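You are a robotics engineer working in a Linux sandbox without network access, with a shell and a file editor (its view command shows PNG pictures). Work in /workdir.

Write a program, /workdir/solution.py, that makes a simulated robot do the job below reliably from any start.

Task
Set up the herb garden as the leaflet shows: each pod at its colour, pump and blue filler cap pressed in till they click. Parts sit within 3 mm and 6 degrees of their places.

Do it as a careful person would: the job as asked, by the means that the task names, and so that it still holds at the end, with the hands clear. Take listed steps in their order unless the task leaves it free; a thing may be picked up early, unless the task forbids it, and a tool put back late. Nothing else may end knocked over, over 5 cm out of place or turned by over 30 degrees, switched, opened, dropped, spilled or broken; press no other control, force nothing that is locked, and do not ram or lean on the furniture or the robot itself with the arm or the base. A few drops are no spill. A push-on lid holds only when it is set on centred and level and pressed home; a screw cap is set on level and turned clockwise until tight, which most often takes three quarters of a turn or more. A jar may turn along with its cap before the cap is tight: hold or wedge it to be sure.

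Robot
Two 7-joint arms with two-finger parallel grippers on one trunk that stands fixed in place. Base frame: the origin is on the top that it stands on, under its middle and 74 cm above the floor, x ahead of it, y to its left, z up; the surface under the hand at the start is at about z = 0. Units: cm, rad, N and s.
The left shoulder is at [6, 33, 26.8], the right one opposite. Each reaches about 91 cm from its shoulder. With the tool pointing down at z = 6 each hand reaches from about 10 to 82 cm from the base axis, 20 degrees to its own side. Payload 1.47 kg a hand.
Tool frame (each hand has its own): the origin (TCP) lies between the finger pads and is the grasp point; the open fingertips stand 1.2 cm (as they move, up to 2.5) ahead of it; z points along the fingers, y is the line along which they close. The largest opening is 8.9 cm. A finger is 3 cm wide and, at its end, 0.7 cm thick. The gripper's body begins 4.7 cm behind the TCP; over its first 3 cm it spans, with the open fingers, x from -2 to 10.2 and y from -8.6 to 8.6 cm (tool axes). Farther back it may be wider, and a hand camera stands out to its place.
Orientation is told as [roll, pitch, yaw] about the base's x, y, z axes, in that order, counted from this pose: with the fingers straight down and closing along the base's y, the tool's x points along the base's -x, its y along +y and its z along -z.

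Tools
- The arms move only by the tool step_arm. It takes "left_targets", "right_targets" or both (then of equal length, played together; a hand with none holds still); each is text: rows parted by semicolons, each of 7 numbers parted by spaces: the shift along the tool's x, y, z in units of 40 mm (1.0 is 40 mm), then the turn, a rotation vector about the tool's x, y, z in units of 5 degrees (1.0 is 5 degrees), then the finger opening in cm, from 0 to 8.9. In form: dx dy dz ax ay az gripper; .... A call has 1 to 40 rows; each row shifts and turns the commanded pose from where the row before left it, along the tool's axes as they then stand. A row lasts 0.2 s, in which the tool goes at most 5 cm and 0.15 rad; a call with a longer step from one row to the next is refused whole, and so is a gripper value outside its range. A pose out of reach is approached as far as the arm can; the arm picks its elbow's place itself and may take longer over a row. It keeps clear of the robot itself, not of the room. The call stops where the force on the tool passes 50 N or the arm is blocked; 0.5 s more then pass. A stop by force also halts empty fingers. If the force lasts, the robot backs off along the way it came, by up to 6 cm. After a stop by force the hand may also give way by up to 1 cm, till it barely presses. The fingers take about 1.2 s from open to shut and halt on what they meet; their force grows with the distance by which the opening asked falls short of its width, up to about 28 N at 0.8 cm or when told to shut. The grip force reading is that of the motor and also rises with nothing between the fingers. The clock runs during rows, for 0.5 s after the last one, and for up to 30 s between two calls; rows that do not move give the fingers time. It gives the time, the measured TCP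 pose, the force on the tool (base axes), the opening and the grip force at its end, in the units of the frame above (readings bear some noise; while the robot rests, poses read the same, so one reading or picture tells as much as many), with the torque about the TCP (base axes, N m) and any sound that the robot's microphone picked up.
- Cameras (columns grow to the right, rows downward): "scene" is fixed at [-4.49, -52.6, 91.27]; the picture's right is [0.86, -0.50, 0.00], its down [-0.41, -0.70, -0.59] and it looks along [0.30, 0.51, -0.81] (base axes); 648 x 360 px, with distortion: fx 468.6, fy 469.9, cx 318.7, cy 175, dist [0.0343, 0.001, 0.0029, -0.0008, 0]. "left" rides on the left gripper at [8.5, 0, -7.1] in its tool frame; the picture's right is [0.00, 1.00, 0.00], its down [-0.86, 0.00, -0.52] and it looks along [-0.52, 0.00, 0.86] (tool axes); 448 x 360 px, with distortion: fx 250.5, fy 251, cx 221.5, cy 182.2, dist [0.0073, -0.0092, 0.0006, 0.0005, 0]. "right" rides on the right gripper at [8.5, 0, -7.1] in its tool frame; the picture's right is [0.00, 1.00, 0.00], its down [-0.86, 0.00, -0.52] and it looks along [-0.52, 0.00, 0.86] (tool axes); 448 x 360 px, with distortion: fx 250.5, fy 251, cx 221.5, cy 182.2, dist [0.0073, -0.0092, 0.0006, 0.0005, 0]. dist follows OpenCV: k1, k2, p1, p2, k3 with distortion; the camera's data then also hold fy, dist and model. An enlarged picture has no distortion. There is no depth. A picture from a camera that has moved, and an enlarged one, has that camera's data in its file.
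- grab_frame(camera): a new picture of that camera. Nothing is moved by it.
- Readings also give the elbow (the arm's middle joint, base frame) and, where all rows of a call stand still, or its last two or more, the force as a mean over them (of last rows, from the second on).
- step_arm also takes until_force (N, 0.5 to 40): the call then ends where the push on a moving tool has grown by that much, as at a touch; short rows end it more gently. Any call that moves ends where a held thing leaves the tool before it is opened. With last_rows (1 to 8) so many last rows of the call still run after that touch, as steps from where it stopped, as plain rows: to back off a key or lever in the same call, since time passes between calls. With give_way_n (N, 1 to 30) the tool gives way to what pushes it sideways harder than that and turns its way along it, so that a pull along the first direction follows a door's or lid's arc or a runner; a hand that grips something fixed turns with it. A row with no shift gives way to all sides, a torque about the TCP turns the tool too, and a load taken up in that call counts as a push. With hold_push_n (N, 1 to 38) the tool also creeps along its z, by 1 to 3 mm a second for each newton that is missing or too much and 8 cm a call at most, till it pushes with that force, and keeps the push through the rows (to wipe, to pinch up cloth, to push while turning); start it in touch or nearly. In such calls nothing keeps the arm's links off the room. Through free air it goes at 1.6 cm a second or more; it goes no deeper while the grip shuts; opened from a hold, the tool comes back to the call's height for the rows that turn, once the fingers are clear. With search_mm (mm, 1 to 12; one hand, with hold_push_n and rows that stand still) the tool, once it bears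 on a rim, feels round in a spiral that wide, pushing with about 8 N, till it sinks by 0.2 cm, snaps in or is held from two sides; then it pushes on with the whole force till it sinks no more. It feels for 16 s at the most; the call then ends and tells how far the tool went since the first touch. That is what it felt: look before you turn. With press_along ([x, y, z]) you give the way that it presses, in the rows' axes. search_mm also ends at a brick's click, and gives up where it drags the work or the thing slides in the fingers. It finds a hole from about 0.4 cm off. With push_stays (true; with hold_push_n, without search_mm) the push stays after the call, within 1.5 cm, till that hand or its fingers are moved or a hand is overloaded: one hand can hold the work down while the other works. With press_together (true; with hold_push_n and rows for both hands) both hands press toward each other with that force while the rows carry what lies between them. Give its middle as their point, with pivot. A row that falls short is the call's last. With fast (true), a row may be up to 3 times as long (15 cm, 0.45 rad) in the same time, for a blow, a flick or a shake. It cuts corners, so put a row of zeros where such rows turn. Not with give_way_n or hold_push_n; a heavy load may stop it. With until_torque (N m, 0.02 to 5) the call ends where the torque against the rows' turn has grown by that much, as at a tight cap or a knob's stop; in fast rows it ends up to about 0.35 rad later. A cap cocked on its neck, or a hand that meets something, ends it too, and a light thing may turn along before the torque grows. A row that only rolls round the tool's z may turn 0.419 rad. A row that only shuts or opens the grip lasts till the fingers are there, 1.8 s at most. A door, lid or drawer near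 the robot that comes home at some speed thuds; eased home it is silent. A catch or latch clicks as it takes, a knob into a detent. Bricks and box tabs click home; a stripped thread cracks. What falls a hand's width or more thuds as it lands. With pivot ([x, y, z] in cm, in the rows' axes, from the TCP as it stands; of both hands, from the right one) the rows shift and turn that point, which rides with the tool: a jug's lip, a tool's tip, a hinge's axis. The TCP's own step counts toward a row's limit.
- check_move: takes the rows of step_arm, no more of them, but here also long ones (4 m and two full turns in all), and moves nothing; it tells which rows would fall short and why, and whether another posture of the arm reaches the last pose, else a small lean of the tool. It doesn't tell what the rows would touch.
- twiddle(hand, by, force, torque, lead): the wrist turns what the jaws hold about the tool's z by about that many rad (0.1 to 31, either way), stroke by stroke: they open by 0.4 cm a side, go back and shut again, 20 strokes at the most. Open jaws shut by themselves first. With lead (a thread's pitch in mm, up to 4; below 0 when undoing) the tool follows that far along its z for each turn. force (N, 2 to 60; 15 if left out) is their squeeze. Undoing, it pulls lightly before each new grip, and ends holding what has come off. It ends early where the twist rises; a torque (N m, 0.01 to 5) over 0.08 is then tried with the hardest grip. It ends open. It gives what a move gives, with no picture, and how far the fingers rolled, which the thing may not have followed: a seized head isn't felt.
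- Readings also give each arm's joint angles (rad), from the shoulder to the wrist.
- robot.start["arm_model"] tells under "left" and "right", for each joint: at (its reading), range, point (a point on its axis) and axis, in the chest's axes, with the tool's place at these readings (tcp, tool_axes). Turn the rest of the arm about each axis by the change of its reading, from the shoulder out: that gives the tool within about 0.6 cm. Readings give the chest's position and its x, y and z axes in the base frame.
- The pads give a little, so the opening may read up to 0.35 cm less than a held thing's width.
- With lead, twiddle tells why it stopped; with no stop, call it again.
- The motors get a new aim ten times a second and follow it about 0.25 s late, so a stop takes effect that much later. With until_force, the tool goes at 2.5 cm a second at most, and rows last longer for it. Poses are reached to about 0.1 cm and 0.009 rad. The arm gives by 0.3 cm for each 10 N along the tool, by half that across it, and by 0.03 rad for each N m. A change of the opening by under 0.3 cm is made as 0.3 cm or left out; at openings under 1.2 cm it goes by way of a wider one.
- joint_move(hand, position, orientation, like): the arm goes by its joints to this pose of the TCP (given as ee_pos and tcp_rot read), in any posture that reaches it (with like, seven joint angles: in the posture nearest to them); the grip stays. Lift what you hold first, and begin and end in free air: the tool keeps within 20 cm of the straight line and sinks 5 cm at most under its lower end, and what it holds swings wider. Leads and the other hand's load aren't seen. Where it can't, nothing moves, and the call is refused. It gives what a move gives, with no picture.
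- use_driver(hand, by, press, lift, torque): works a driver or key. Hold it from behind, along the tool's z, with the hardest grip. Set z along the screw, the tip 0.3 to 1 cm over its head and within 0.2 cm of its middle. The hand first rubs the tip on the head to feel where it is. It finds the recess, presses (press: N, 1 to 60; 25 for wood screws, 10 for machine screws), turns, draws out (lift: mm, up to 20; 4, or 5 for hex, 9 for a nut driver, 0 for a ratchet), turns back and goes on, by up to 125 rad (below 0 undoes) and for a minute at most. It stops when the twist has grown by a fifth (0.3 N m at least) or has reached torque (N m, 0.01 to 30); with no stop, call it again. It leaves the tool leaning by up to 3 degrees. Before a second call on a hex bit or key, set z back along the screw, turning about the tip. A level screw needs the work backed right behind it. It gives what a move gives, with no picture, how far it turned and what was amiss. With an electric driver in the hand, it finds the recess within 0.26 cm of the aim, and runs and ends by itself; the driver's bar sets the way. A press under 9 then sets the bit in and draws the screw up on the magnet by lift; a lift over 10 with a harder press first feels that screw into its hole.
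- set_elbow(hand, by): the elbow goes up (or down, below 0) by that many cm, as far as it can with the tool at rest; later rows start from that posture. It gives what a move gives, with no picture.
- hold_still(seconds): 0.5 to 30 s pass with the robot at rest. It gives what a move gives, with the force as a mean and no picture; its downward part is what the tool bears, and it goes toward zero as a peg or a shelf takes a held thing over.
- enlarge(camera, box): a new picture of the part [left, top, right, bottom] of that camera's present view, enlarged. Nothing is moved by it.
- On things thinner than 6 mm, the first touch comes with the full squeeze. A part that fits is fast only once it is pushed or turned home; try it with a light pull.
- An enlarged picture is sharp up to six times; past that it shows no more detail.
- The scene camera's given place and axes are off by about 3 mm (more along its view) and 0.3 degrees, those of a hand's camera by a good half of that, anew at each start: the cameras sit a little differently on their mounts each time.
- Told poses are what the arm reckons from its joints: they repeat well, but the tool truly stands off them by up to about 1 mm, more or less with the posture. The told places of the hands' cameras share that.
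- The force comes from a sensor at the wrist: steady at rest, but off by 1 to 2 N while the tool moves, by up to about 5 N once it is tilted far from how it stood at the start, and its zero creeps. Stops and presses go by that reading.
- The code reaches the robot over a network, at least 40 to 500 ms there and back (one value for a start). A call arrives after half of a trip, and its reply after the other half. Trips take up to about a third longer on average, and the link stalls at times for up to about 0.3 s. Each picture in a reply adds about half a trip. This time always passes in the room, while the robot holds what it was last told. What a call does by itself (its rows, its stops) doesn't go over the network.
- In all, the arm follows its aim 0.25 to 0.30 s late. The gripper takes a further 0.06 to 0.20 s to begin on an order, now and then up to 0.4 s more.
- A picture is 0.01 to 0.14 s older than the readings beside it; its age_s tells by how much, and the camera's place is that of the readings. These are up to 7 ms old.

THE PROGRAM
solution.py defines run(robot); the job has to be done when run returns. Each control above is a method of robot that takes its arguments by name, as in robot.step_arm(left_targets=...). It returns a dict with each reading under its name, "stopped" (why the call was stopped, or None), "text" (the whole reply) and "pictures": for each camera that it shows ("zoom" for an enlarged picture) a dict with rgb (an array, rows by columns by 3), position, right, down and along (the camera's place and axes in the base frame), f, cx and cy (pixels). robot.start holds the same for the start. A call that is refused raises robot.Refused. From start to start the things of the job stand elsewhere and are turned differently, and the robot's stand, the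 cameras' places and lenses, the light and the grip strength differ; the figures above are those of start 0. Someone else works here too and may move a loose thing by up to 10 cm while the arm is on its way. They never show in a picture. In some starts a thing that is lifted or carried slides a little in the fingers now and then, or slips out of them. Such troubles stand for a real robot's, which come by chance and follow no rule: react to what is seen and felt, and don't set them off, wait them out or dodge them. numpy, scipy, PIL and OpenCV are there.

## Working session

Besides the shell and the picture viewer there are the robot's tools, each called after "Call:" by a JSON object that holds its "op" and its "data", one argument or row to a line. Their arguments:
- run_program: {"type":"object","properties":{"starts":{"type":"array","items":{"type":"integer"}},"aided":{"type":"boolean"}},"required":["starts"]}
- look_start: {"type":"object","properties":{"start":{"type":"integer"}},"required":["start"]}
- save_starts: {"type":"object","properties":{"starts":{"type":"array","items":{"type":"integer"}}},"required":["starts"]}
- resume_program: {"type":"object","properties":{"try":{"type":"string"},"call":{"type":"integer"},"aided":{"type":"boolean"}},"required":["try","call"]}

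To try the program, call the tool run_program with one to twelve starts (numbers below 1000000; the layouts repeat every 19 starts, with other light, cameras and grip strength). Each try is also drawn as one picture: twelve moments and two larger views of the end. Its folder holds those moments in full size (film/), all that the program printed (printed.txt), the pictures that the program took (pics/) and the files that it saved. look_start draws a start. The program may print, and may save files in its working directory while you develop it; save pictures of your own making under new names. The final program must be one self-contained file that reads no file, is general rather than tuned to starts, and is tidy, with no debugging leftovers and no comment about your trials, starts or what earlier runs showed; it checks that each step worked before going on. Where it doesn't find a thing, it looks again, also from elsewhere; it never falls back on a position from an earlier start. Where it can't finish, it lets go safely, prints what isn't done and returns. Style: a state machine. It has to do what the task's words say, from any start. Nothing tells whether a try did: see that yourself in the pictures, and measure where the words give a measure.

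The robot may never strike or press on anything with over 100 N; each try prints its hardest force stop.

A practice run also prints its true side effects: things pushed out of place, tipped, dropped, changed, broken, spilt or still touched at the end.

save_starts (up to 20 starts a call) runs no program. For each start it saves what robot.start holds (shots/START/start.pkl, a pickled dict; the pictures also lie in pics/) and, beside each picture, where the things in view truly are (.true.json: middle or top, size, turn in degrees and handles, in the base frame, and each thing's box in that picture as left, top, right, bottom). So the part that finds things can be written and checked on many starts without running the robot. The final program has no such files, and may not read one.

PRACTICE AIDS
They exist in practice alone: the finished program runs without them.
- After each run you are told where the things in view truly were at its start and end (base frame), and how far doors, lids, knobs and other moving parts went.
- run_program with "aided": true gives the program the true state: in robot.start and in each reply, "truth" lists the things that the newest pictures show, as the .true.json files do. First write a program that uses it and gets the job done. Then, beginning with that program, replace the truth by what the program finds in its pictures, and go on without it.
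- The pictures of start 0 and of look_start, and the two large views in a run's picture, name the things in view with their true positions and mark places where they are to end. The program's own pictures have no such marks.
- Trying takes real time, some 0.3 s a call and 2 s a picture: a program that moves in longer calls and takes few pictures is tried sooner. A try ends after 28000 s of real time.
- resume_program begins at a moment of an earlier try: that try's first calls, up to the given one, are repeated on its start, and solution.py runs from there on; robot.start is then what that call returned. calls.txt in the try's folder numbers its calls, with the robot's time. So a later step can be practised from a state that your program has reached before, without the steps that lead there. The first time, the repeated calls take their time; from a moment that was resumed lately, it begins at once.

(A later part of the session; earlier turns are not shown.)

```bash
cd /workdir/dev; cat src/f_plan.py
```

```text
# ---------------------------------------------------------------- finding a way for a hand

HOVER = 7.0
CRUISE = 13.0
SHOULDER = 26.8
MOST_LEAN = 1.2
FINGER_PLAYS = (1.6, 0.9, 0.55, 0.3)

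Grip = collections.namedtuple("Grip", "pose width point cost")


class Slipped(Trouble):
    """The hand has lost what it held."""


def cheapest_first(options, quick_cost, slow_cost, count):
    """Costs with their options, in rising order; the slow part of a cost is only worked out where it matters."""
    heap = [(quick_cost(option), False, k, option) for k, option in enumerate(options)]
    heapq.heapify(heap)
    while count and heap and heap[0][0] < np.inf:
        cost, whole, k, option = heapq.heappop(heap)
        if whole:
            count -= 1
            yield cost, option
        else:
            heapq.heappush(heap, (cost + slow_cost(option), True, k, option))


def crowding(obstacles, points):
    """A cost that grows as the points come near the obstacles and is infinite where they touch."""
    gaps = obstacles.distances(points, 1.5)
    return np.inf if (gaps < 0.08).any() else 0.12 * (1 / gaps - 1 / 1.5).sum()


def in_the_clear(obstacles, points):
    """Whether the points keep well away from the obstacles, most of all sideways."""
    return not any(len(obstacles.distances(points + leeway, 1.2)) for leeway in circle(2.5, 0, 4))


def drawn_back(pose, distance=HOVER):
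    return pose @ frame([0, 0, -distance])


def lifted(pose, skin, height):
    """The pose, raised as far as needed for all of the skin to be above the height."""
    return shifted(pose, UP * max(height - carry(pose, skin)[:, 2].min(), 0))


def above_table(pose, width):
    """Whether a hand at this pose points downward and is clear of the table."""
    return -pose[2, 2] > np.cos(MOST_LEAN) and (hand_skin(round(width, 1)) @ pose[2, :3]).min() + pose[2, 3] > 0


def grips_on(part):
    """The ways to hold a part as it lies, with the pads level and the fingers from above."""
    point, bite, widths = part.hold
    if part.turns:
        sides = [(k * np.pi / 2, widths[k % 2]) for k in range(4) if k % 2 < len(widths)]
    else:
        level = np.arctan2(part.pose[2, 1], part.pose[2, 0])
        sides = [(level + k * np.pi / 12, widths[0]) for k in range(24)]
    for (yaw, width), pitch in itertools.product(sides, np.radians(np.arange(-135, 136, 15))):
        axes = tool_axes(yaw, pitch)
        _, closing, pointing = part.pose[2, :3] @ axes
        if abs(closing) < (0.75 if part.radius > 10 else 0.45) and -pointing > np.cos(MOST_LEAN):
            for across, back in itertools.product((0, -0.35, 0.35, -0.7, 0.7) if pitch else (0,), (0, 0.5, 1) if pitch else (0,)):
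                pose = frame(point, axes) @ frame([across, 0, bite * (1 - back) - finger_tip(width)])
                yield Grip(pose, width, point, 1.5 * pitch ** 2 + 0.5 * abs(across) + 0.5 * back + closing ** 2)


def rough_grips_on(part):
    """Holds across or along any part of its body, good enough to fetch a part out of a tight place."""
    ways = part.pose[:3, :3].T
    if not part.turns:
        ways = circle(1, 0, 12)[:6] @ ways if abs(ways[2, 2]) > 0.9 else np.array([ways[2], unit(np.cross(UP, ways[2]))])
    for closing, sign, lean in itertools.product(ways[np.abs(ways[:, 2]) < 0.45], (1, -1), np.radians(np.arange(-60, 61, 15))):
        level = unit(np.cross(UP, closing))
        tool = np.array([sign * level, sign * closing, np.cross(level, closing)]).T @ turn([0, lean, 0])
        for across, bite in itertools.product(np.linspace(-2.4, 2.4, 9), (0.5, 0.15)):
            tips = inverse(part.pose) @ frame(part.centre(), tool) @ frame([across, 0, bite])
            skin = carry(inverse(tips), part.shape.skin)
            held = skin[(np.abs(skin[:, 0]) < 1.5) & (skin[:, 2] < 0)]
            if len(held) > 0.08 * len(skin) and (np.abs(held[:, 0]) < 1).any() and np.ptp(held[:, 1]) < 6:
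                width, middle = np.ptp(held[:, 1]), (held.min(0) + held.max(0)) / 2
                yield Grip(tips @ frame([0, middle[1], -finger_tip(width)]), width, carry(tips, middle),
                           6 + lean ** 2 + 0.4 * abs(across) - bite)


class Hand(Arm):
    """An arm with its camera, which finds its way among the things on the table."""

    def __init__(self, robot, side, world):
        super().__init__(robot, side)
        self.world, self.eye = world, Eye(self)
        self.load = self.grip = None
        self.failed_at, self.clicked = [], False

    def send(self, rows, **options):
        reply = super().send(rows, **options)
        self.clicked |= any(sound in str(reply.get("heard")) for sound in ("snap", "click"))
        if self.load:
            self.load.pose = self.pose @ inverse(self.grip.pose)
            if self.gap < self.grip.width - 0.6:
                raise Slipped(f"the {self.load.name} slipped out of the fingers")
        return reply

    def skin(self, part=None, grip=None):
        """Points on the hand and on the part that it holds, in the tool's frame."""
        held = [carry(inverse(grip.pose), part.shape.skin)] if part else []
        return np.vstack([hand_skin(6.0 if part else round(self.opening, 1)), *held])

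    def strain(self, pose):
        """How awkward a pose is for the arm; those near one at which it has failed count as awkward."""
        lean, twist = np.arccos(np.clip(-pose[2, 2], -1, 1)), abs(self.twist(pose))
        wrist = carry(pose, [0, 0, -24])
        radius = np.linalg.norm((wrist - self.base)[:2])
        stretch = np.hypot(radius - 7.6, wrist[2] - SHOULDER)
        if lean > MOST_LEAN or radius < 14 or not 11 < stretch < 64:
            return np.inf
        excess = np.maximum([1.2 * (twist - 1.8), (15 - stretch) / 2.5, (stretch - 52) / 5, (20 - radius) / 3,
                             8 * (-1.2 - self.outward * self.bearing(wrist))], 0)
        return lean ** 2 + excess @ excess + count_near(pose, self.failed_at, 6, 0.7)

    def room(self, pose, width, obstacles):
        """The cost of standing at a pose with the fingers just clear of a part, and their best opening there."""
        costs = [crowding(obstacles, carry(pose, hand_skin(round(width + play, 1)))) for play in FINGER_PLAYS]
        opening = round(width + FINGER_PLAYS[np.argmin(costs)], 1)
        if min(costs) == np.inf or any(crowding(obstacles, carry(drawn_back(pose, distance), hand_skin(opening))) == np.inf
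                                       for distance in (HOVER / 3, HOVER)):
            return np.inf, opening
        return min(costs), opening

    def make_room(self, pose, width):
        """Choose the opening that suits a pose; tell whether there is room for the fingers there."""
        cost, self.opening = self.room(pose, width, self.world.obstacles())
        return cost < np.inf

    def route(self, start, goal, skin, obstacles):
        """A way straight up, across at the lowest height that is clear, and straight down."""
        levels = (29,) if self.world.leaflet.pose is None else (CRUISE, 17, 22, 29) if self.load else (17, 22, 29)
        for height in levels:
            first = lifted(start, skin, height)
            across = [lifted(pose, skin, height) for pose in self.swing(first, lifted(goal, skin, height))]
            if all(in_the_clear(obstacles, carry(pose, skin)) for pose in across):
                break
        return [first, *across]

    def hold_over(self, pose, height):
        """Hold the load over a pose of the hand: at this height, or higher if something tall stands there."""
        skin, obstacles = self.skin(self.load, self.grip), self.world.obstacles(self.load)
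        poses = [lifted(pose, skin, height + more) for more in (0, 4, 8)]
        self.travel(next((pose for pose in poses if in_the_clear(obstacles, carry(pose, skin))), poses[1]))

    def way_to(self, goal):
        return self.route(self.pose, goal, self.skin(self.load, self.grip), self.world.obstacles(self.load))

    def travel(self, goal):
        first, *across = self.way_to(goal)
        self.go([first, first, *across, across[-1], across[-1], goal], 3.5)

    def park(self):
        position = np.array([24, 52 * self.outward, HIGH])
        goal = frame(position, tool_axes(self.bearing(position) + np.pi - 1.5 * self.outward))
        if apart(self.pose, goal)[0] > 3:
            self.unwind(anyway=not self.reaches([*self.way_to(goal), goal]))
            self.travel(goal)

    def look_at(self, point, distance, yaw=None, slant=0.0, but=None):
        """Bring the camera over a point, with a clear sight of it: at about this distance, yaw and slant."""
        obstacles, others, mount = self.world.obstacles(self.load), self.world.around(but, self.load), self.eye.mount
        self.unwind()
        if not self.load:
            self.opening = OPEN
        views = []
        for farther, heading, pitch in itertools.product((0, 6, 12), np.arange(16) * np.pi / 8, (0.54, 0.27, 0, -0.3)):
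            pose = frame(point, tool_axes(heading + (yaw or 0), pitch)) @ frame(-carry(mount, [0, 0, distance + farther]))
            turning = 0.15 * apart(pose, self.pose)[1] if yaw is None else 4 * abs(wrap(heading))
            views.append(Target(pose, farther / 10 + turning + (3 if yaw is None else 12) * abs(0.54 - slant - pitch)))

        def hindrance(view):
            hidden = others.hides(point + circle(1.5, 1, 8), carry(view.pose, mount[:3, 3]), 0)
            return np.inf if len(obstacles.distances(carry(view.pose, self.skin(self.load, self.grip)), 2)) else 3 * hidden.mean()

        for _, view in cheapest_first(views, lambda view: view.cost + self.strain(view.pose), hindrance, 12):
            if self.reaches([*self.way_to(view.pose), view.pose]):
                return self.travel(view.pose)
        raise Stuck(f"the {self.side} hand cannot bring its camera there")

    def rests_for(self, part, tilt):
        """Free places for the part, dearer the harder it is to take it from there and turn it toward upright."""
        obstacles, targets = self.world.around(part), []
        pitch = {UPRIGHT: 0, LYING: 0.8, INVERTED: 2.6}[tilt]
        regrips = [frame(part.middle if tilt == INVERTED else part.hold[0], tool_axes(k * np.pi / 2, sign * pitch)) @ frame([0, 0, -3])
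                   for k in range(4) for sign in (1, -1)]
        for pose, cost in self.world.free_rests(part, tilt, self.base):
            level = [pose @ regrip for regrip in regrips if abs((pose @ regrip)[2, 1]) < 0.2]
            for effort, _ in cheapest_first(level, self.strain, lambda tool: crowding(obstacles, carry(tool, hand_skin(6.0))), 1):
                targets += [Target(shifted(pose, UP * drop), cost + effort + 10 * drop) for drop in (0, 0.7)[:1 + (tilt == LYING)]]
        return targets

    def good_targets(self, part, grip, targets):
        """The targets at which the part can be let go from this grip, with their costs: the best first, no two alike."""
        obstacles, given = self.world.obstacles(part), []

        def room(target):
            around = Shape().fill(obstacles).fill(part.shape, target.pose)
            return self.room(target.pose @ grip.pose, grip.width, around)[0]

        def ease(target):
            release, turning = target.pose @ grip.pose, 0.2 * apart(target.pose, part.pose)[1]
            return target.cost + turning + self.strain(release) if above_table(release, grip.width) else np.inf

        for cost, target in cheapest_first(targets, ease, room, 60):
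            if not count_near(target.pose, given, 3, 0.2):
                given.append(target.pose)
                yield cost, target

    def way_to_release(self, start, part, grip, target):
        release = target.pose @ grip.pose
        return [*self.route(start, release, self.skin(part, grip), self.world.obstacles(part)), release,
                drawn_back(release), lifted(drawn_back(release), hand_skin(6.0), CRUISE)]

    def good_grips(self, part, grips, targets):
        """The grips for which there is room both where the part is and at a target, with those targets, the best first."""
        obstacles, choices = self.world.obstacles(), []
        attitudes = {tuple(pose[2].round(2)): pose for pose, _ in targets}.values()
        grips = [grip for grip in grips if any(above_table(pose @ grip.pose, grip.width) for pose in attitudes)]
        for cost, grip in cheapest_first(grips, lambda grip: grip.cost + self.strain(part.pose @ grip.pose),
                                         lambda grip: self.room(part.pose @ grip.pose, grip.width, obstacles)[0], 80):
            if all(apart(grip.pose, other.pose)[1] > 0.1 for _, other, _ in choices):
                choices += [(cost + more + rank / 2, grip, target)
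                            for rank, (more, target) in zip(range(5), self.good_targets(part, grip, targets))]
            if len(choices) >= 40:
                break
        return [choice[1:] for choice in sorted(choices, key=lambda choice: choice[0])]

    def reachable_grip(self, part, choices):
        for grip, target in choices:
            pose = part.pose @ grip.pose
            if self.reaches([*self.way_to(drawn_back(pose)), drawn_back(pose), pose, *self.way_to_release(pose, part, grip, target)]):
                return grip
        return None

    def plan_target(self, targets):
        """The best target that the arm reaches with what it holds, or None."""
        return next((target for _, target in itertools.islice(self.good_targets(self.load, self.grip, targets), 24)
                     if self.reaches(self.way_to_release(self.pose, self.load, self.grip, target))), None)

    def take(self, part, grip):
        """Close the fingers on the part; they bring it to their middle."""
        self.opening = 0.0
        self.send(self.rest(2))
        if abs(self.gap - grip.width) > 0.45:
            raise Trouble(f"the fingers missed the {part.name}")
        held = inverse(self.pose) @ part.pose
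        held[1, 3] -= carry(held, grip.point)[1]
        self.load, self.grip = part, grip._replace(pose=inverse(held))

    def measure_grip(self, view):
        """See how the part sits in the fingers, in which it may have slid or swung; tell whether it could be seen."""
        part, closing = self.load, self.pose[:3, 1]
        held = self.pose @ inverse(self.grip.pose)
        self.world.block([view], part)
        pivot, level = carry(held, self.grip.point), unit(np.cross(UP, closing))
        axes = np.array([level, closing, np.cross(level, closing)]).T

        def fit(offset=0.0, slide=0.0, swing=0.0, play=(0.003, 0.003, 0.003)):
            guess = frame(pivot + axes @ [offset, 0, slide], turn(closing * swing / part.radius)) @ frame(-pivot) @ held
            pose = refine(part.shape, guess, [view], (0.07, 0.04, 0.2, *play), axes)
            _, bearing, _, hits = edge_offsets(part.shape, pose, view, 0.05)
            telling = np.maximum(1 - (bearing @ closing) ** 2, 0.1)
            moved, swung = apart(pose @ frame(self.grip.point), held @ frame(self.grip.point))
            likelihood = (0.88 if offset or slide or swing else 1) - 0.1 * moved - 0.1 * min(swung * part.radius, 2)
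            return likelihood * (hits @ telling) / (telling.sum() + 2), pose

        loose = (0.03, 0.04 if part.turns else 0.1, 0.03)
        fits = [fit(), *(fit(0, slide, swing, loose) for slide in (0, 0.4, 0.8, -0.4) for swing in (0, -0.5, 0.5))]
        if best(fits)[0] < 1.5 * SURE:
            fits += [fit(0, slide, sign * swing, loose)
                     for swing in np.arange(1.5, 0.5 * part.radius, 1.0) for sign in (1, -1) for slide in (0, 0.6)]
        score, pose = best(fits)
        if score < SURE:
            fits += [fit(sign * offset) for offset in np.arange(0.5, min(part.radius, 4.5), 0.5) for sign in (1, -1)]
            score, pose = max(fits, key=lambda pair: pair[0] * (0.3 + rate(part.shape, pair[1], [view])[1]))
        if score > LIKELY:
            part.pose, self.grip = pose, self.grip._replace(pose=inverse(pose) @ self.pose)
        return score > LIKELY

    def push(self, *forces, **options):
        """Press down with one force after the other till something clicks, then ease off."""
        down = (-self.pose[2, :3]).tolist()
        for force in forces:
            if not self.clicked:
                self.send(self.rest(8), hold_push_n=force, press_along=down, **options)
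        self.send(self.rest(8), hold_push_n=2, press_along=down)

    def let_go(self):
        """Open the fingers no wider than there is room for, and draw them back."""
        _, opening = self.room(self.pose, self.grip.width, self.world.obstacles())
        self.load = None
        self.set_opening(max(opening, self.gap + 0.4))
        self.go([self.pose, drawn_back(self.pose)], 1.5)
```

```bash
cd /workdir/dev; cat src/g_job.py; cat src/b_arm.py
```

```text
# ---------------------------------------------------------------- the job

MOST_FAILURES = 16
TRIES_PER_GRIP = 3
OFFERS = ((-0.07, 0), (-0.22, 0), (-0.07, 0.15), (-0.07, -0.15), (0.08, 0))
CLICK_FORCES = (14, 21, 27, 33, 38)
FIRST_LOOKS = (("right", 28, -24, -0.5), ("left", 33, 34, 0.5), ("left", 36, 4, 0.0))
MORE_LOOKS = (("right", 36, -6, -1.2), ("left", 38, 44, 1.4), ("right", 32, -38, -1.4), ("right", 22, -18, 2.5),
              ("left", 24, 22, -2.5), ("left", 50, 28, 2.0), ("right", 50, -28, -2.0))


class GardenMoved(Trouble):
    """The tank is not where it was last seen."""


class State(enum.Enum):
    SURVEY, CHOOSE, INSPECT, APPROACH, PICK, AIM, ALIGN, INSERT, PRESS, CHECK, SET_ASIDE, RECOVER, FINISH, END = range(14)


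class Step:
    """A line of the leaflet: one of the parts goes to its seat on the base."""

    def __init__(self, parts, base, seat, depth, drops=(0.0,), snug=False, top=0.0, clicks=False, aside=(0, 0, 0),
                 play=0.0, sag=np.eye(4), slack=None):
        """depth: how far the part goes in. drops: from how high it may be let go. snug: it takes a second look from
        close by to get it in. top: the height at which it is pressed home, if it has to be. aside: where it is held,
        off its seat, for the camera to see the base. play: by how much (rad) it can rock. sag: how it settles.
        slack: how far above its seat it may seem to bear and yet count as in."""
        self.parts, self.base, self.seat, self.depth, self.drops = parts, base, seat, depth, drops
        self.snug, self.top, self.clicks, self.aside, self.play, self.sag = snug, top, clicks, np.array(aside), play, sag
        self.slack = slack or 0.25 + 0.2 * depth
        self.name, self.part, self.failures = f"{parts[0].name} on the {base.name}", parts[0], 0
        self.jammed = self.pressed = self.done = False

    def goal(self):
        return upright(carry(self.base.pose, self.seat), split(self.base.pose[:3, :3])[0])

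    def mouth(self):
        """The part of the base by which the aim is taken."""
        return carry(self.goal(), grid((-2.5, 2.5), (-2.5, 2.5), self.depth) - 0.7 * self.aside)

    def targets(self):
        count = self.part.turns or 24
        return [Target(self.goal() @ upright(UP * drop, k * 2 * np.pi / count), 2 * drop)
                for k in range(count) for drop in self.drops]

    def errors(self, pose):
        """How far a pose of the part is from the seat: sideways, upward, and in its angle."""
        off = inverse(self.goal()) @ pose
        yaw = wrap(split(off[:3, :3])[0] * self.part.turns) / max(self.part.turns, 1)
        x, y, z = carry(off, self.part.middle * UP) - self.part.middle * UP
        return np.hypot(x, y), z, np.hypot(tilt_of(off), yaw)

    def seats(self, pose):
        sideways, height, angle = self.errors(pose @ inverse(self.sag))
        return sideways < 0.3 + 12 * self.play and abs(height) < 0.4 and angle < 0.1


def leaflet_steps(world):
    tank, deck = world.tank, world.deck
    return [Step([world.pump], tank, SEAT, 0.8, snug=True, top=PUMP_TOP, clicks=True),
            Step([deck], tank, (0, 0, TANK_TOP), 0.7, snug=True, aside=(0, -9, 0), slack=0.25),
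            *(Step([pod], deck, (*hole, DECK_TOP - BASKET), BASKET, (0, 0.3, 0.6)) for pod, hole in zip(world.pods, HOLES.values())),
            *(Step(world.cones, pod, (0, 0, 0.4), 3.9, (0.7, 1.0, 1.3)) for pod in world.pods),
            *(Step(world.domes, pod, (0, 0, FLANGE_TOP), 1.35, (0, 0.3)) for pod in world.pods),
            Step([world.cap], deck, (*FILLER, DECK_TOP - PLUG), PLUG, snug=True, top=CAP_TOP, clicks=True),
            Step([world.post], tank, (0, SOCKET_Y, TANK_TOP - TENON), TENON, snug=True, play=0.02),
            Step([world.hood], world.post, (0, 0, POST_LENGTH - TENON), TENON, snug=True, top=HOOD_TOP, play=0.02,
                 sag=frame([0, -0.3, 0], turn([0.07, 0, 0])))]


class Job:
    """The state machine. Each state is a method that checks its own work and names the next state."""

    def __init__(self, robot):
        self.robot = robot
        self.world = World([np.array(robot.start["arm_model"][side]["point"][0]) for side in ("left", "right")])
        self.hands = {side: Hand(robot, side, self.world) for side in ("left", "right")}
        self.hand = self.hands["right"]
        self.steps = leaflet_steps(self.world)
        self.step = self.steps[0]
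        self.views, self.to_seat, self.tries = [], False, 0
        self.trouble = self.grip = self.placing = None

    def run(self):
        state = State.SURVEY
        while state is not State.END:
            try:
                state = getattr(self, state.name.lower())()
            except (Trouble, self.robot.Refused) as trouble:
                print(f"{self.step.name}: {trouble}")
                self.trouble = trouble
                self.step.failures += 1
                if state is State.FINISH:
                    state = State.END
                else:
                    state = State.RECOVER if self.step.failures < 2 * MOST_FAILURES else State.FINISH
        undone = [step.name for step in self.steps if not step.done]
        print("Not done: " + "; ".join(undone) if undone else "The herb garden is set up.")

    def use(self, side):
        """Work with the hand on this side; the other one gets out of the way."""
        if self.hands[side] is not self.hand:
            self.hand.park()
            self.hand = self.hands[side]
        return self.hand

    def look_out(self, side, x, y, yaw):
        hand = self.use(side)
        hand.look_at(np.array([x, y, 0.0]), 48, yaw)
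        return hand.eye.wide_view()

    def survey(self):
        """Find what is missing: first near where it was, then all over the table, then from further places."""
        world, part, views = self.world, self.step.part, []
        wanted = [world.tank, part] if world.overviews else world.things
        rounds = [FIRST_LOOKS, *([look] for look in MORE_LOOKS)]
        if part.lost_at:
            rounds.insert(0, [(self.hand.side, *part.lost_at[-1][:2], None)])
        for looks in rounds:
            views += [self.look_out(*look) for look in looks]
            world.take_stock(views[-len(looks):])
            if all(thing.pose is not None for thing in wanted):
                return State.CHOOSE
        world.find_missing(views, LIKELY)
        if world.tank.pose is None or part.pose is None:
            part.failures += 1
            raise Trouble("it is nowhere to be seen")
        return State.CHOOSE

    def choose(self):
        """Take up the first line of the leaflet that is not done."""
        step = next((step for step in self.steps if not step.done), None)
        if step is None or step.failures >= MOST_FAILURES:
            return State.FINISH
        if step is not self.step:
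            for hand in self.hands.values():
                hand.failed_at, hand.clicked = [], False
        self.step = step
        step.part = min((part for part in step.parts if not part.placed), key=lambda part: part.failures)
        if step.part.pose is None or self.world.tank.pose is None:
            return State.SURVEY
        self.use("left" if step.part.centre()[1] > 0 else "right")
        return State.INSPECT

    def inspect(self):
        """Look closely at the part from above and, if it does not stand upright, also at a slant."""
        hand, world, step, part = self.hand, self.world, self.step, self.step.part
        hand.look_at(part.centre(), 18 + 1.4 * part.radius, but=part)
        self.views = [hand.eye.close_view(part.box(), 2.5)]
        jammed, step.jammed = step.jammed, False
        if not jammed and step.errors(part.pose)[0] < 1.5 and self.sits(self.views[0]):
            return State.CHOOSE if step.done else State.PRESS
        self.make_sure(world.find(part, self.views))
        if tilt_of(part.pose) > 0.15:
            hand.look_at(part.centre(), 18 + 1.4 * part.radius, slant=0.54, but=part)
            self.views.append(hand.eye.close_view(part.box(), 2.5))
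            self.make_sure(world.find(part, self.views))
        return State.APPROACH

    def make_sure(self, seen):
        if not seen:
            self.hand.failed_at.append(self.hand.pose)
            self.step.part.lose()
            raise Trouble("it is not where it was")

    def plan(self):
        """Choose the hand and the grip: straight for the seat if that can be done, else by way of a free place."""
        step, part = self.step, self.step.part
        sides = [side for side, hand in self.hands.items() if np.linalg.norm(part.centre() - hand.base) < 75]
        sides.sort(key=lambda side: side != self.hand.side)
        for tilt, side in itertools.product((None, UPRIGHT, LYING, INVERTED), sides):
            self.to_seat = tilt is None
            targets = step.targets() if self.to_seat else self.hands[side].rests_for(part, tilt)
            grips = [*grips_on(part), *(rough_grips_on(part) if tilt else ())]
            if self.to_seat and step.clicks:
                grips = [grip for grip in grips if -grip.pose[2, 2] > np.cos(0.35)]
            choices = self.hands[side].good_grips(part, grips, targets)
            self.grip = choices and self.use(side).reachable_grip(part, choices)
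            if self.grip:
                return
        part.failures += 1
        raise Stuck("neither hand can get at it")

    def approach(self):
        """Hover over the part and make sure of its place from this second side."""
        world, part = self.world, self.step.part
        self.plan()
        hand, planned = self.hand, part.pose
        hand.make_room(planned @ self.grip.pose, self.grip.width)
        hand.travel(drawn_back(planned @ self.grip.pose))
        self.views.append(hand.eye.close_view(part.box(), 1.5))
        self.make_sure(world.confirm(part, self.views))
        if not part.turns:
            part.pose = part.turned(part.pose, turn_between(planned[:3, 2], part.pose[:3, 2]) @ planned[:3, :3] @ part.pose[:3, :3].T)
        distance, angle = apart(planned, part.pose)
        for shorter in (0, 0.15, 0.3) if distance < 0.8 and angle < 0.2 else ():
            grip = self.grip._replace(pose=drawn_back(self.grip.pose, shorter))
            if shorter < part.hold[1] and hand.make_room(part.pose @ grip.pose, grip.width):
                self.grip = grip
                return State.PICK
        if len(self.views) > 4:
            raise Trouble("there is no room for the fingers")
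        return State.APPROACH

    def pick(self):
        hand, part = self.hand, self.step.part
        pose = part.pose @ self.grip.pose
        part.picked_at.append(part.pose)
        hand.failed_at.append(pose)
        hand.go([drawn_back(pose)])
        hand.feel_way(pose)
        hand.take(part, self.grip)
        hand.failed_at.pop()
        part.upset, self.tries = True, 0
        hand.go([shifted(hand.pose, 3 * UP)], 1.0)
        return State.AIM if self.to_seat else State.SET_ASIDE

    def aim(self):
        """Hold the part over its seat and see both at once."""
        hand, world, step, part = self.hand, self.world, self.step, self.step.part
        self.tries += 1
        target = hand.plan_target(step.targets())
        if target is None or self.tries > TRIES_PER_GRIP:
            return State.SET_ASIDE
        hand.hold_over(target.pose @ frame(step.aside) @ hand.grip.pose @ frame([-1.5, 0, 0]),
                       max(CRUISE, step.goal()[2, 3] + step.depth + 4))
        anchor = world.garden()[1]
        if not world.follow_garden(hand.eye.close_view(anchor.box(), 1.0), anchor):
            raise GardenMoved("the garden is not where it was")
        if not hand.measure_grip(hand.eye.close_view(part.box(), 1.0)):
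            raise Trouble("it does not sit in the fingers as it should")
        target = hand.plan_target(step.targets())
        if target is None:
            return State.SET_ASIDE
        self.placing = inverse(step.goal()) @ target.pose
        release = self.release()
        hand.go(hand.swing(hand.pose, frame([*release[:2, 3], hand.pose[2, 3]], release[:3, :3])))
        return State.ALIGN if step.snug else State.INSERT

    def release(self):
        return self.step.goal() @ self.placing @ self.hand.grip.pose

    def align(self):
        """See the part and its seat once more, from just above it."""
        hand, step = self.hand, self.step
        hand.feel_way(shifted(self.release(), UP * (step.depth + 1.8) + 0.2 * step.goal()[:3, :3] @ step.aside))
        view = hand.eye.close_view(np.vstack([carry(step.part.pose, step.part.hold[0] + circle(2, 0, 4)), step.mouth()]), 1.0)
        hand.measure_grip(view)
        self.world.adjust_garden(view, step.base)
        return State.INSERT

    def insert(self):
        """Lower the part until it bears; if that is on the rim, try beside it and feel for the way in. Press home what clicks."""
        hand, step, part, drop = self.hand, self.step, self.step.part, self.placing[2, 3]
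        slack = drop + step.slack
        for offset in OFFERS:
            release = shifted(self.release(), hand.pose[:3, :2] @ offset * [1, 1, 0])
            hand.feel_way(shifted(release, UP * (step.depth - drop + 0.7)))
            hand.follow([shifted(release, -0.4 * UP * (drop < 0.1))], 0.3, until_force=TOUCH)
            if hand.clicked or step.errors(part.pose)[1] < max(slack, step.depth - 0.5):
                break
        if step.errors(part.pose)[1] > slack:
            hand.push(10, search_mm=4 + 150 * step.play)
        if step.errors(part.pose)[1] > slack and not hand.clicked:
            raise Trouble("it does not go in")
        if step.clicks and not hand.clicked:
            hand.push(*CLICK_FORCES[:-1])
        dragged = levelled(part.pose) @ inverse(step.goal() @ self.placing)
        self.world.move_garden(step.base, dragged @ step.base.pose if step.snug else step.base.pose)
        part.pose = step.goal()
        hand.let_go()
        return State.PRESS if step.top and not step.clicks else State.CHECK

    def sits(self, view):
        step = self.step
        clicked = step.clicks and any(hand.clicked for hand in self.hands.values())
        self.world.adjust_garden(view, self.world.garden()[1])
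        pose = self.world.find_seated(step.part, step.goal() @ step.sag, view)
        if not clicked and (pose is None or not step.seats(pose)):
            return False
        step.part.pose, step.part.upset = step.goal(), False
        step.part.placed = step.done = clicked or step.pressed or not step.top
        return True

    def check(self):
        """See that the part sits at its place."""
        step, part = self.step, self.step.part
        if not self.sits(self.hand.eye.close_view(part.box(), 1.5)):
            raise Trouble("it does not sit right")
        return State.CHOOSE if step.done else State.PRESS

    def press(self):
        """Press the part home with the fingertips."""
        hand, step, part = self.hand, self.step, self.step.part
        obstacles, top = self.world.obstacles(part), carry(step.goal(), UP * step.top)
        poses = [frame(top, tool_axes(yaw)) @ frame([0, 0, -finger_tip(1.3)]) for yaw in np.arange(24) * np.pi / 12]
        poses = cheapest_first(poses, hand.strain, lambda pose: crowding(obstacles, carry(pose, hand_skin(1.3))), 8)
        pose = next((pose for _, pose in poses if hand.reaches([*hand.way_to(pose), pose])), None)
        step.jammed = True
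        if pose is None:
            raise Trouble("the fingers cannot get at it to press it")
        hand.set_opening(1.3)
        hand.travel(drawn_back(pose))
        hand.feel_way(drawn_back(pose, 1.5))
        hand.follow([drawn_back(pose, -0.5)], 0.3, until_force=TOUCH)
        if hand.pose[2, 3] < pose[2, 3] + 0.4 + 0.25 * step.depth:
            hand.push(*CLICK_FORCES[:None if step.clicks else 1])
        step.pressed = hand.clicked if step.clicks else abs(hand.pose[2, 3] - pose[2, 3]) < 0.27
        step.jammed = not step.pressed
        hand.go([drawn_back(pose)], 1.0)
        if step.jammed:
            raise Trouble("it does not go home")
        return State.CHECK

    def set_aside(self):
        """Stand the part on a free place, or else put it back, so that it can be gripped anew."""
        hand, part = self.hand, self.step.part
        targets = (hand.plan_target(hand.rests_for(part, tilt)) for tilt in (UPRIGHT, LYING, INVERTED))
        target = next(filter(None, targets), Target(part.picked_at[-1], 0))
        hand.travel(shifted(target.pose @ hand.grip.pose, 5 * UP))
        hand.measure_grip(hand.eye.close_view(part.box(), 1.0))
        release = target.pose @ hand.grip.pose
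        hand.follow([shifted(release, 4 * UP), shifted(release, -0.4 * UP)], 0.4, until_force=TOUCH)
        if hand.pose[2, 3] > release[2, 3] + 1.5:
            raise Trouble("something is in the way where it was to be set down")
        hand.let_go()
        self.step.failures += 1
        return State.CHOOSE

    def recover(self):
        """Get the hand clear after a trouble, and take up the work from what is known."""
        step, hand = self.step, self.use(next((side for side, hand in self.hands.items() if hand.load), self.hand.side))
        if isinstance(self.trouble, Slipped):
            hand.load.lose()
            hand.load = None
        if not hand.load and hand.opening < hand.gap - 0.2:
            hand.set_opening(hand.gap + 0.6)
        if lifted(hand.pose, hand.skin(hand.load, hand.grip), CRUISE)[2, 3] > hand.pose[2, 3] + 1 or step.base is self.world.post:
            hand.follow([shifted(hand.pose, 4 * UP) if hand.load else drawn_back(hand.pose)], 1.0)
        if isinstance(self.trouble, Stuck):
            hand.unwind(anyway=True)
        if isinstance(self.trouble, GardenMoved):
            other = self.use("left" if hand.side == "right" else "right")
            other.look_at(self.world.tank.centre(), 42, but=self.world.tank)
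            self.world.find_garden(other.eye.wide_view())
            self.use(hand.side)
        if hand.load:
            return State.AIM if self.to_seat and step.failures < MOST_FAILURES else State.SET_ASIDE
        return State.CHOOSE

    def finish(self):
        """Leave the hand empty and clear of the work."""
        hand = self.hand
        if hand.load:
            hand.follow([shifted(hand.pose, -UP * hand.pose[2, 3])], 0.4, until_force=TOUCH)
            hand.let_go()
        hand.park()
        return State.END


def run(robot):
    Job(robot).run()


# ---------------------------------------------------------------- the arms

OPEN = 8.9
TOUCH = 5.0
HIGH = 33.0


class Trouble(Exception):
    """A step did not go as planned; it may be tried again."""


class Stuck(Trouble):
    """The arm cannot get there from the posture it is in."""


class Arm:
    """Moves one hand along straight lines and keeps its last readings."""

    def __init__(self, robot, side):
        self.robot, self.side = robot, side
        self.base = np.array(robot.start["arm_model"][side]["point"][0]) * [1, 1, 0]
        self.outward = np.sign(self.base[1])
        self.opening = OPEN
        self.read(robot.start)

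    def read(self, reply):
        self.reply = reply
        self.pose = frame(reply[self.side + "_ee_pos"], tool_axes(*reply[self.side + "_tcp_rot"][::-1]))
        self.gap = reply[self.side + "_finger_gap"]
        self.force = np.array(reply[self.side + "_force"])
        _, _, self.wound, _, _, _, self.wrist = reply[self.side + "_joint angles"]
        return reply

    def bearing(self, position):
        x, y = (position - self.base)[:2]
        return np.arctan2(y, x)

    def twist(self, pose):
        """The wrist's turn at a pose: 0 with the camera pointing away from the arm's base."""
        yaw, _ = split(pose[:3, :3] @ TOOL_DOWN)
        return wrap(yaw - self.bearing(carry(pose, [0, 0, -24])) - np.pi)

    def swing(self, start, goal):
        """Poses from start to goal that go round the arm's base and turn the hand the way its wrist allows."""
        (yaw0, lean0), (yaw1, lean1) = split(start[:3, :3] @ TOOL_DOWN), split(goal[:3, :3] @ TOOL_DOWN)
        polar0, polar1 = (np.array([np.linalg.norm((pose[:3, 3] - self.base)[:2]), self.bearing(pose[:3, 3]), pose[2, 3]])
                          for pose in (start, goal))
        twist = self.twist(start)
        if np.allclose(start[:3, :3], self.pose[:3, :3], atol=0.3):
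            twist = self.outward * self.wrist + wrap(twist - self.outward * self.wrist)
        sweep = self.twist(goal) - twist + polar1[1] - polar0[1]
        sweep += wrap(yaw1 - yaw0 - sweep)
        count = int(max(abs(sweep) / 0.5, np.linalg.norm(lean1 - lean0) / 0.4, apart(start, goal)[0] / 7)) + 1
        way = []
        for share in np.arange(1, count + 1) / count:
            radius, bearing, z = polar0 + share * (polar1 - polar0)
            way.append(frame(self.base + [radius * np.cos(bearing), radius * np.sin(bearing), z],
                             turn(lean0 + share * (lean1 - lean0)) @ tool_axes(yaw0 + share * sweep)))
        return way

    def rows(self, way, stride, angle):
        rows, here = [], self.pose
        for goal in way:
            shift, spin = goal[:3, 3] - here[:3, 3], turn_vector(here[:3, :3].T @ goal[:3, :3])
            count = int(max(np.linalg.norm(shift) / stride, np.linalg.norm(spin) / angle)) + 1
            for k in range(count):
                axes = here[:3, :3] @ turn(spin * k / count)
                row = [*(axes.T @ shift / count / 4), *(np.degrees(spin) / count / 5), self.opening]
                rows.append(" ".join(f"{v:.5f}" for v in row))
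            here = goal
        return rows

    def send(self, rows, **options):
        for k in range(0, len(rows), 40):
            reply = self.read(self.robot.step_arm(**{self.side + "_targets": ";".join(rows[k:k + 40])}, **options))
            if reply["stopped"]:
                break
        return reply

    def reaches(self, way):
        try:
            reply = self.robot.check_move(**{self.side + "_targets": ";".join(self.rows(way, 200, 3))})
        except self.robot.Refused:
            return False
        return "fall short" not in reply["text"]

    def follow(self, way, stride=4.0, **options):
        return self.send(self.rows(way, stride, 0.14), **options)

    def go(self, way, stride=4.0, **options):
        """Follow a way that has to be free."""
        stopped = self.follow(way, stride, **options)["stopped"]
        distance, angle = apart(self.pose, way[-1])
        if stopped:
            raise Trouble(f"the {self.side} hand did not get through ({stopped})")
        if distance > 1.5 or angle > 0.08:
            raise Stuck(f"the {self.side} hand fell short")

    def feel_way(self, pose):
        """Go to a pose among the things: slowly, stopping at a touch, and closely."""
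        self.go([pose], 0.5, until_force=TOUCH)
        self.correct(pose)

    def correct(self, pose):
        for _ in range(2):
            distance, angle = apart(self.pose, pose)
            if distance > 0.08 or angle > 0.006:
                self.go([pose])

    def unwind(self, anyway=False):
        """Rise and go back to the posture with the elbow on top, if the upper arm has rolled far out of it."""
        if abs(self.wound) < 1.1 and not anyway:
            return
        clear, (yaw, _) = shifted(self.pose, UP * max(HIGH / 2 - self.pose[2, 3], 0)), split(self.pose[:3, :3] @ TOOL_DOWN)
        self.follow([clear, frame([*self.pose[:2, 3], HIGH], tool_axes(yaw) if anyway else self.pose[:3, :3])])
        bearing, twist = np.clip(self.bearing(self.pose[:3, 3]), -0.8, 0.8), np.clip(self.twist(self.pose), -1.5, 1.5)
        with contextlib.suppress(self.robot.Refused):
            self.read(self.robot.joint_move(
                hand=self.side, position=carry(upright(self.base, bearing), [30, 0, HIGH]).tolist(),
                orientation=[0.0, 0.0, float(wrap(bearing + np.pi + twist))],
                like=[float(angle) for angle in (-self.outward * bearing, -0.5, 0, 2.1, 0, 1.5, self.outward * twist)]))

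    def rest(self, count=1):
        return [f"0 0 0 0 0 0 {self.opening:.3f}"] * count

    def set_opening(self, opening):
        self.opening = float(np.clip(opening, 0, OPEN))
        return self.send(self.rest())
```

```bash
cd /workdir/dev; grep -n "def hand_skin" -A32 src/*.py; grep -rn "leant" /workdir/runs/0[23]*/calls.txt /workdir/runs/0[23]*/log.txt 2>/dev/null | cut -c1-330 | head -20; ls /workdir/runs | tail -5
```

```text
src/c_shapes.py:331:def hand_skin(gap):
src/c_shapes.py-332-    """Points on the fingers, the gripper's body, its camera and the wrist, in the tool's frame."""
src/c_shapes.py-333-    body = Shape(0.45).box(span(2.7), span(5.6), (-9, -4.4)).box(span(5.3), span(5.6), (-15.5, -8.7))
src/c_shapes.py-334-    body.box((7.2, 11), span(1.8), (-10, -6)).box((3, 8), span(1), (-13, -8.6)).turned([(5.8, -30), (5.8, -15.5)])
src/c_shapes.py-335-    return np.vstack([fingers_shape(gap).skin, body.skin])
/workdir/runs/030_start116/log.txt:179:   #183 t368 {} [19.08 15.31 17.29] F[0.  0.5 0.2] gap 1.21  |  {'the left upper arm leant on something, up to 14 N': ''}
/workdir/runs/035_start133/log.txt:115:   #105 t190 {'until_force': 5.0} [53.01 29.95  2.94] F[ 0.6  0.4 -0.1] gap 5.62  |  {'the left wrist leant on something, up to 29 N': ''}
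035_start134
036_start134
036_start135
036_start137
036_start138
```

```bash
cd /workdir/runs/035_start133; sed -n 100,125p log.txt | cut -c1-260; ls; ls film | head -20; grep -n "^10[3-7] " joints.txt | head; grep -rn "leant" /workdir/runs/*/log.txt | cut -c1-250
```

```text
  gap 4.0 F before [ 0.8 -0.6 -0.2] after [ 0.8 -0.5 -0.6]
SET_ASIDE [pump on the tank] left call 88  real 393
  in hand v14 True merit 0.36 [-0.01  0.01  0.14] [ 0.3 -1.5  0.4]
   #92 t164 {'until_force': 5.0} [54.33 29.99  3.53] F[ 0.7 -0.2  0.3] gap 4.0 STOP | touch {}
  let go: errors [39.33 -1.87  2.22] F [ 0.7 -0.2  0.3]
INSPECT [pump on the tank] left call 94  real 423
  search v15 pump 0.87
  search v16 pump 0.84
  cpu 6
  part [56.69 29.93  1.54] y-91.3 t92.6 
APPROACH [pump on the tank] left call 100  real 446
  confirm v17 pump True merit 0.71 [ 0.   -0.    0.02] [ 0.   0.6 -0.1] 
  part [56.69 29.93  1.56] y-91.4 t92.0 
  grip to_seat False pitch 45 lean 47 twist 0.06 open 5.6 [-0.35 -0.    1.85] w 4.0 cost 1.1
PICK [pump on the tank] left call 103  real 463
   #105 t190 {'until_force': 5.0} [53.01 29.95  2.94] F[ 0.6  0.4 -0.1] gap 5.62  |  {'the left wrist leant on something, up to 29 N': ''}
  gap 4.0 F before [ 0.5  0.4 -0.4] after [ 0.8  0.4 -0.9]
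SET_ASIDE [pump on the tank] left call 109  real 488
  in hand v18 True merit 0.21 [0.16 0.02 0.01] [-0.4  1.8  0.7]
   #113 t205 {'until_force': 5.0} [54.94 31.3   3.8 ] F[ 0.8 -1.2  0.1] gap 4.0 STOP | touch {}
  let go: errors [39.33 -0.65  0.52] F [ 0.8 -1.2  0.1]
INSPECT [pump on the tank] left call 115  real 524
  search v19 pump 1.18
  part [54.03 29.8   0.3 ] y-31.5 t0.0 
APPROACH [pump on the tank] left call 118  real 536
  confirm v20 pump True merit 0.56 [-0.   -0.01 -0.18] [-0.   0.   0.1] 
calls.txt
film
film.png
job_115.pkl
job_145.pkl
job_171.pkl
job_198.pkl
job_222.pkl
job_246.pkl
job_267.pkl
job_290.pkl
job_302.pkl
job_305.pkl
job_311.pkl
job_337.pkl
job_359.pkl
job_384.pkl
job_407.pkl
job_431.pkl
job_455.pkl
job_478.pkl
job_509.pkl
job_52.pkl
job_553.pkl
job_589.pkl
job_67.pkl
job_73.pkl
job_94.pkl
joints.txt
log.txt
pics
printed.txt
solution.py
v001.jpg
v001.pkl
v002.jpg
v002.pkl
v003.jpg
v003.pkl
v004.jpg
v004.pkl
v005.jpg
v005.pkl
v006.jpg
v006.pkl
v007.jpg
v007.pkl
v008.jpg
v008.pkl
v009.jpg
v009.pkl
v010.jpg
v010.pkl
v011.jpg
v011.pkl
v012.jpg
v012.pkl
v013.jpg
v013.pkl
v014.jpg
v014.pkl
v015.jpg
v015.pkl
v016.jpg
v016.pkl
v017.jpg
v017.pkl
v018.jpg
v018.pkl
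v019.jpg
v019.pkl
v020.jpg
v020.pkl
v021.jpg
v021.pkl
v022.jpg
v022.pkl
v023.jpg
v023.pkl
v024.jpg
v024.pkl
v025.jpg
v025.pkl
v026.jpg
v026.pkl
v027.jpg
v027.pkl
v028.jpg
v028.pkl
v029.jpg
v029.pkl
v030.jpg
v030.pkl
v031.jpg
v031.pkl
v032.jpg
v032.pkl
v033.jpg
v033.pkl
v034.jpg
v034.pkl
v035.jpg
v035.pkl
v036.jpg
v036.pkl
v037.jpg
v037.pkl
v038.jpg
v038.pkl
v039.jpg
v039.pkl
v040.jpg
v040.pkl
v041.jpg
v041.pkl
v042.jpg
v042.pkl
v043.jpg
v043.pkl
v044.jpg
v044.pkl
v045.jpg
v045.pkl
v046.jpg
v046.pkl
v047.jpg
v047.pkl
v048.jpg
v048.pkl
v049.jpg
v049.pkl
v050.jpg
v050.pkl
v051.jpg
v051.pkl
v052.jpg
v052.pkl
v053.jpg
v053.pkl
v054.jpg
v054.pkl
v055.jpg
v055.pkl
v056.jpg
v056.pkl
v057.jpg
v057.pkl
v058.jpg
v058.pkl
v059.jpg
v059.pkl
v060.jpg
v060.pkl
v061.jpg
v061.pkl
v062.jpg
v062.pkl
v063.jpg
v063.pkl
v064.jpg
v064.pkl
v065.jpg
v065.pkl
v066.jpg
v066.pkl
v067.jpg
v067.pkl
v068.jpg
v068.pkl
v069.jpg
v069.pkl
v070.jpg
v070.pkl
v071.jpg
v071.pkl
v072.jpg
v072.pkl
v073.jpg
v073.pkl
v074.jpg
v074.pkl
v075.jpg
v075.pkl
v076.jpg
v076.pkl
v077.jpg
v077.pkl
v078.jpg
v078.pkl
v079.jpg
v079.pkl
v080.jpg
v080.pkl
v081.jpg
v081.pkl
v082.jpg
v082.pkl
v083.jpg
v083.pkl
v084.jpg
v084.pkl
v085.jpg
v085.pkl
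v086.jpg
v086.pkl
v087.jpg
v087.pkl
v088.jpg
v088.pkl
v089.jpg
v089.pkl
v090.jpg
v090.pkl
v091.jpg
v091.pkl
v092.jpg
v092.pkl
v093.jpg
v093.pkl
v094.jpg
v094.pkl
v095.jpg
v095.pkl
v096.jpg
v096.pkl
v097.jpg
v097.pkl
v098.jpg
v098.pkl
v099.jpg
v099.pkl
v100.jpg
v100.pkl
v101.jpg
v101.pkl
v102.jpg
v102.pkl
v103.jpg
v103.pkl
v104.jpg
v104.pkl
v105.jpg
v105.pkl
v106.jpg
v106.pkl
v107.jpg
v107.pkl
v108.jpg
v108.pkl
v109.jpg
v109.pkl
v110.jpg
v110.pkl
v111.jpg
v111.pkl
v112.jpg
v112.pkl
v113.jpg
v113.pkl
v114.jpg
v114.pkl
00_0s.png
01_54s.png
02_91s.png
03_121s.png
04_181s.png
05_224s.png
06_313s.png
07_391s.png
08_547s.png
09_678s.png
10_886s.png
11_974s.png
40:104 step_arm left [ 0.55  0.3  -0.46  2.92 -0.04 -0.88  0.18] [48. 30.  8.] [-0.   0.8  3.1] [19. 28. 53.]
41:105 step_arm left [ 0.46  0.59 -0.39  2.7  -0.09 -0.93  0.28] [53. 30.  3.] [0.  0.8 3.1] [25. 26. 48.]
42:106 step_arm left [ 0.46  0.58 -0.39  2.7  -0.09 -0.92  0.27] [53. 30.  3.] [-0.   0.8  3.1] [25. 26. 49.]
43:107 step_arm left [ 0.46  0.59 -0.39  2.7  -0.09 -0.93  0.28] [53. 30.  3.] [0.  0.8 3.1] [25. 26. 48.]
/workdir/runs/018_start2/log.txt:68:   #50 t101 {} [41.37 46.74  6.26] F[-2.6  0.6  0. ] gap 5.62  |  {'the left wrist leant on something, up to 12 N': ''}
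/workdir/runs/018_start2/log.txt:73:   #52 t102 {} [40.96 46.88  6.38] F[-2.5  0.7  0. ] gap 5.62  |  {'the left wrist leant on something, up to 12 N': ''}
/workdir/runs/030_start116/log.txt:179:   #183 t368 {} [19.08 15.31 17.29] F[0.  0.5 0.2] gap 1.21  |  {'the left upper arm leant on something, up to 14 N': ''}
/workdir/runs/035_start133/log.txt:115:   #105 t190 {'until_force': 5.0} [53.01 29.95  2.94] F[ 0.6  0.4 -0.1] gap 5.62  |  {'the left wrist leant on something, up to 29 N': ''}
```

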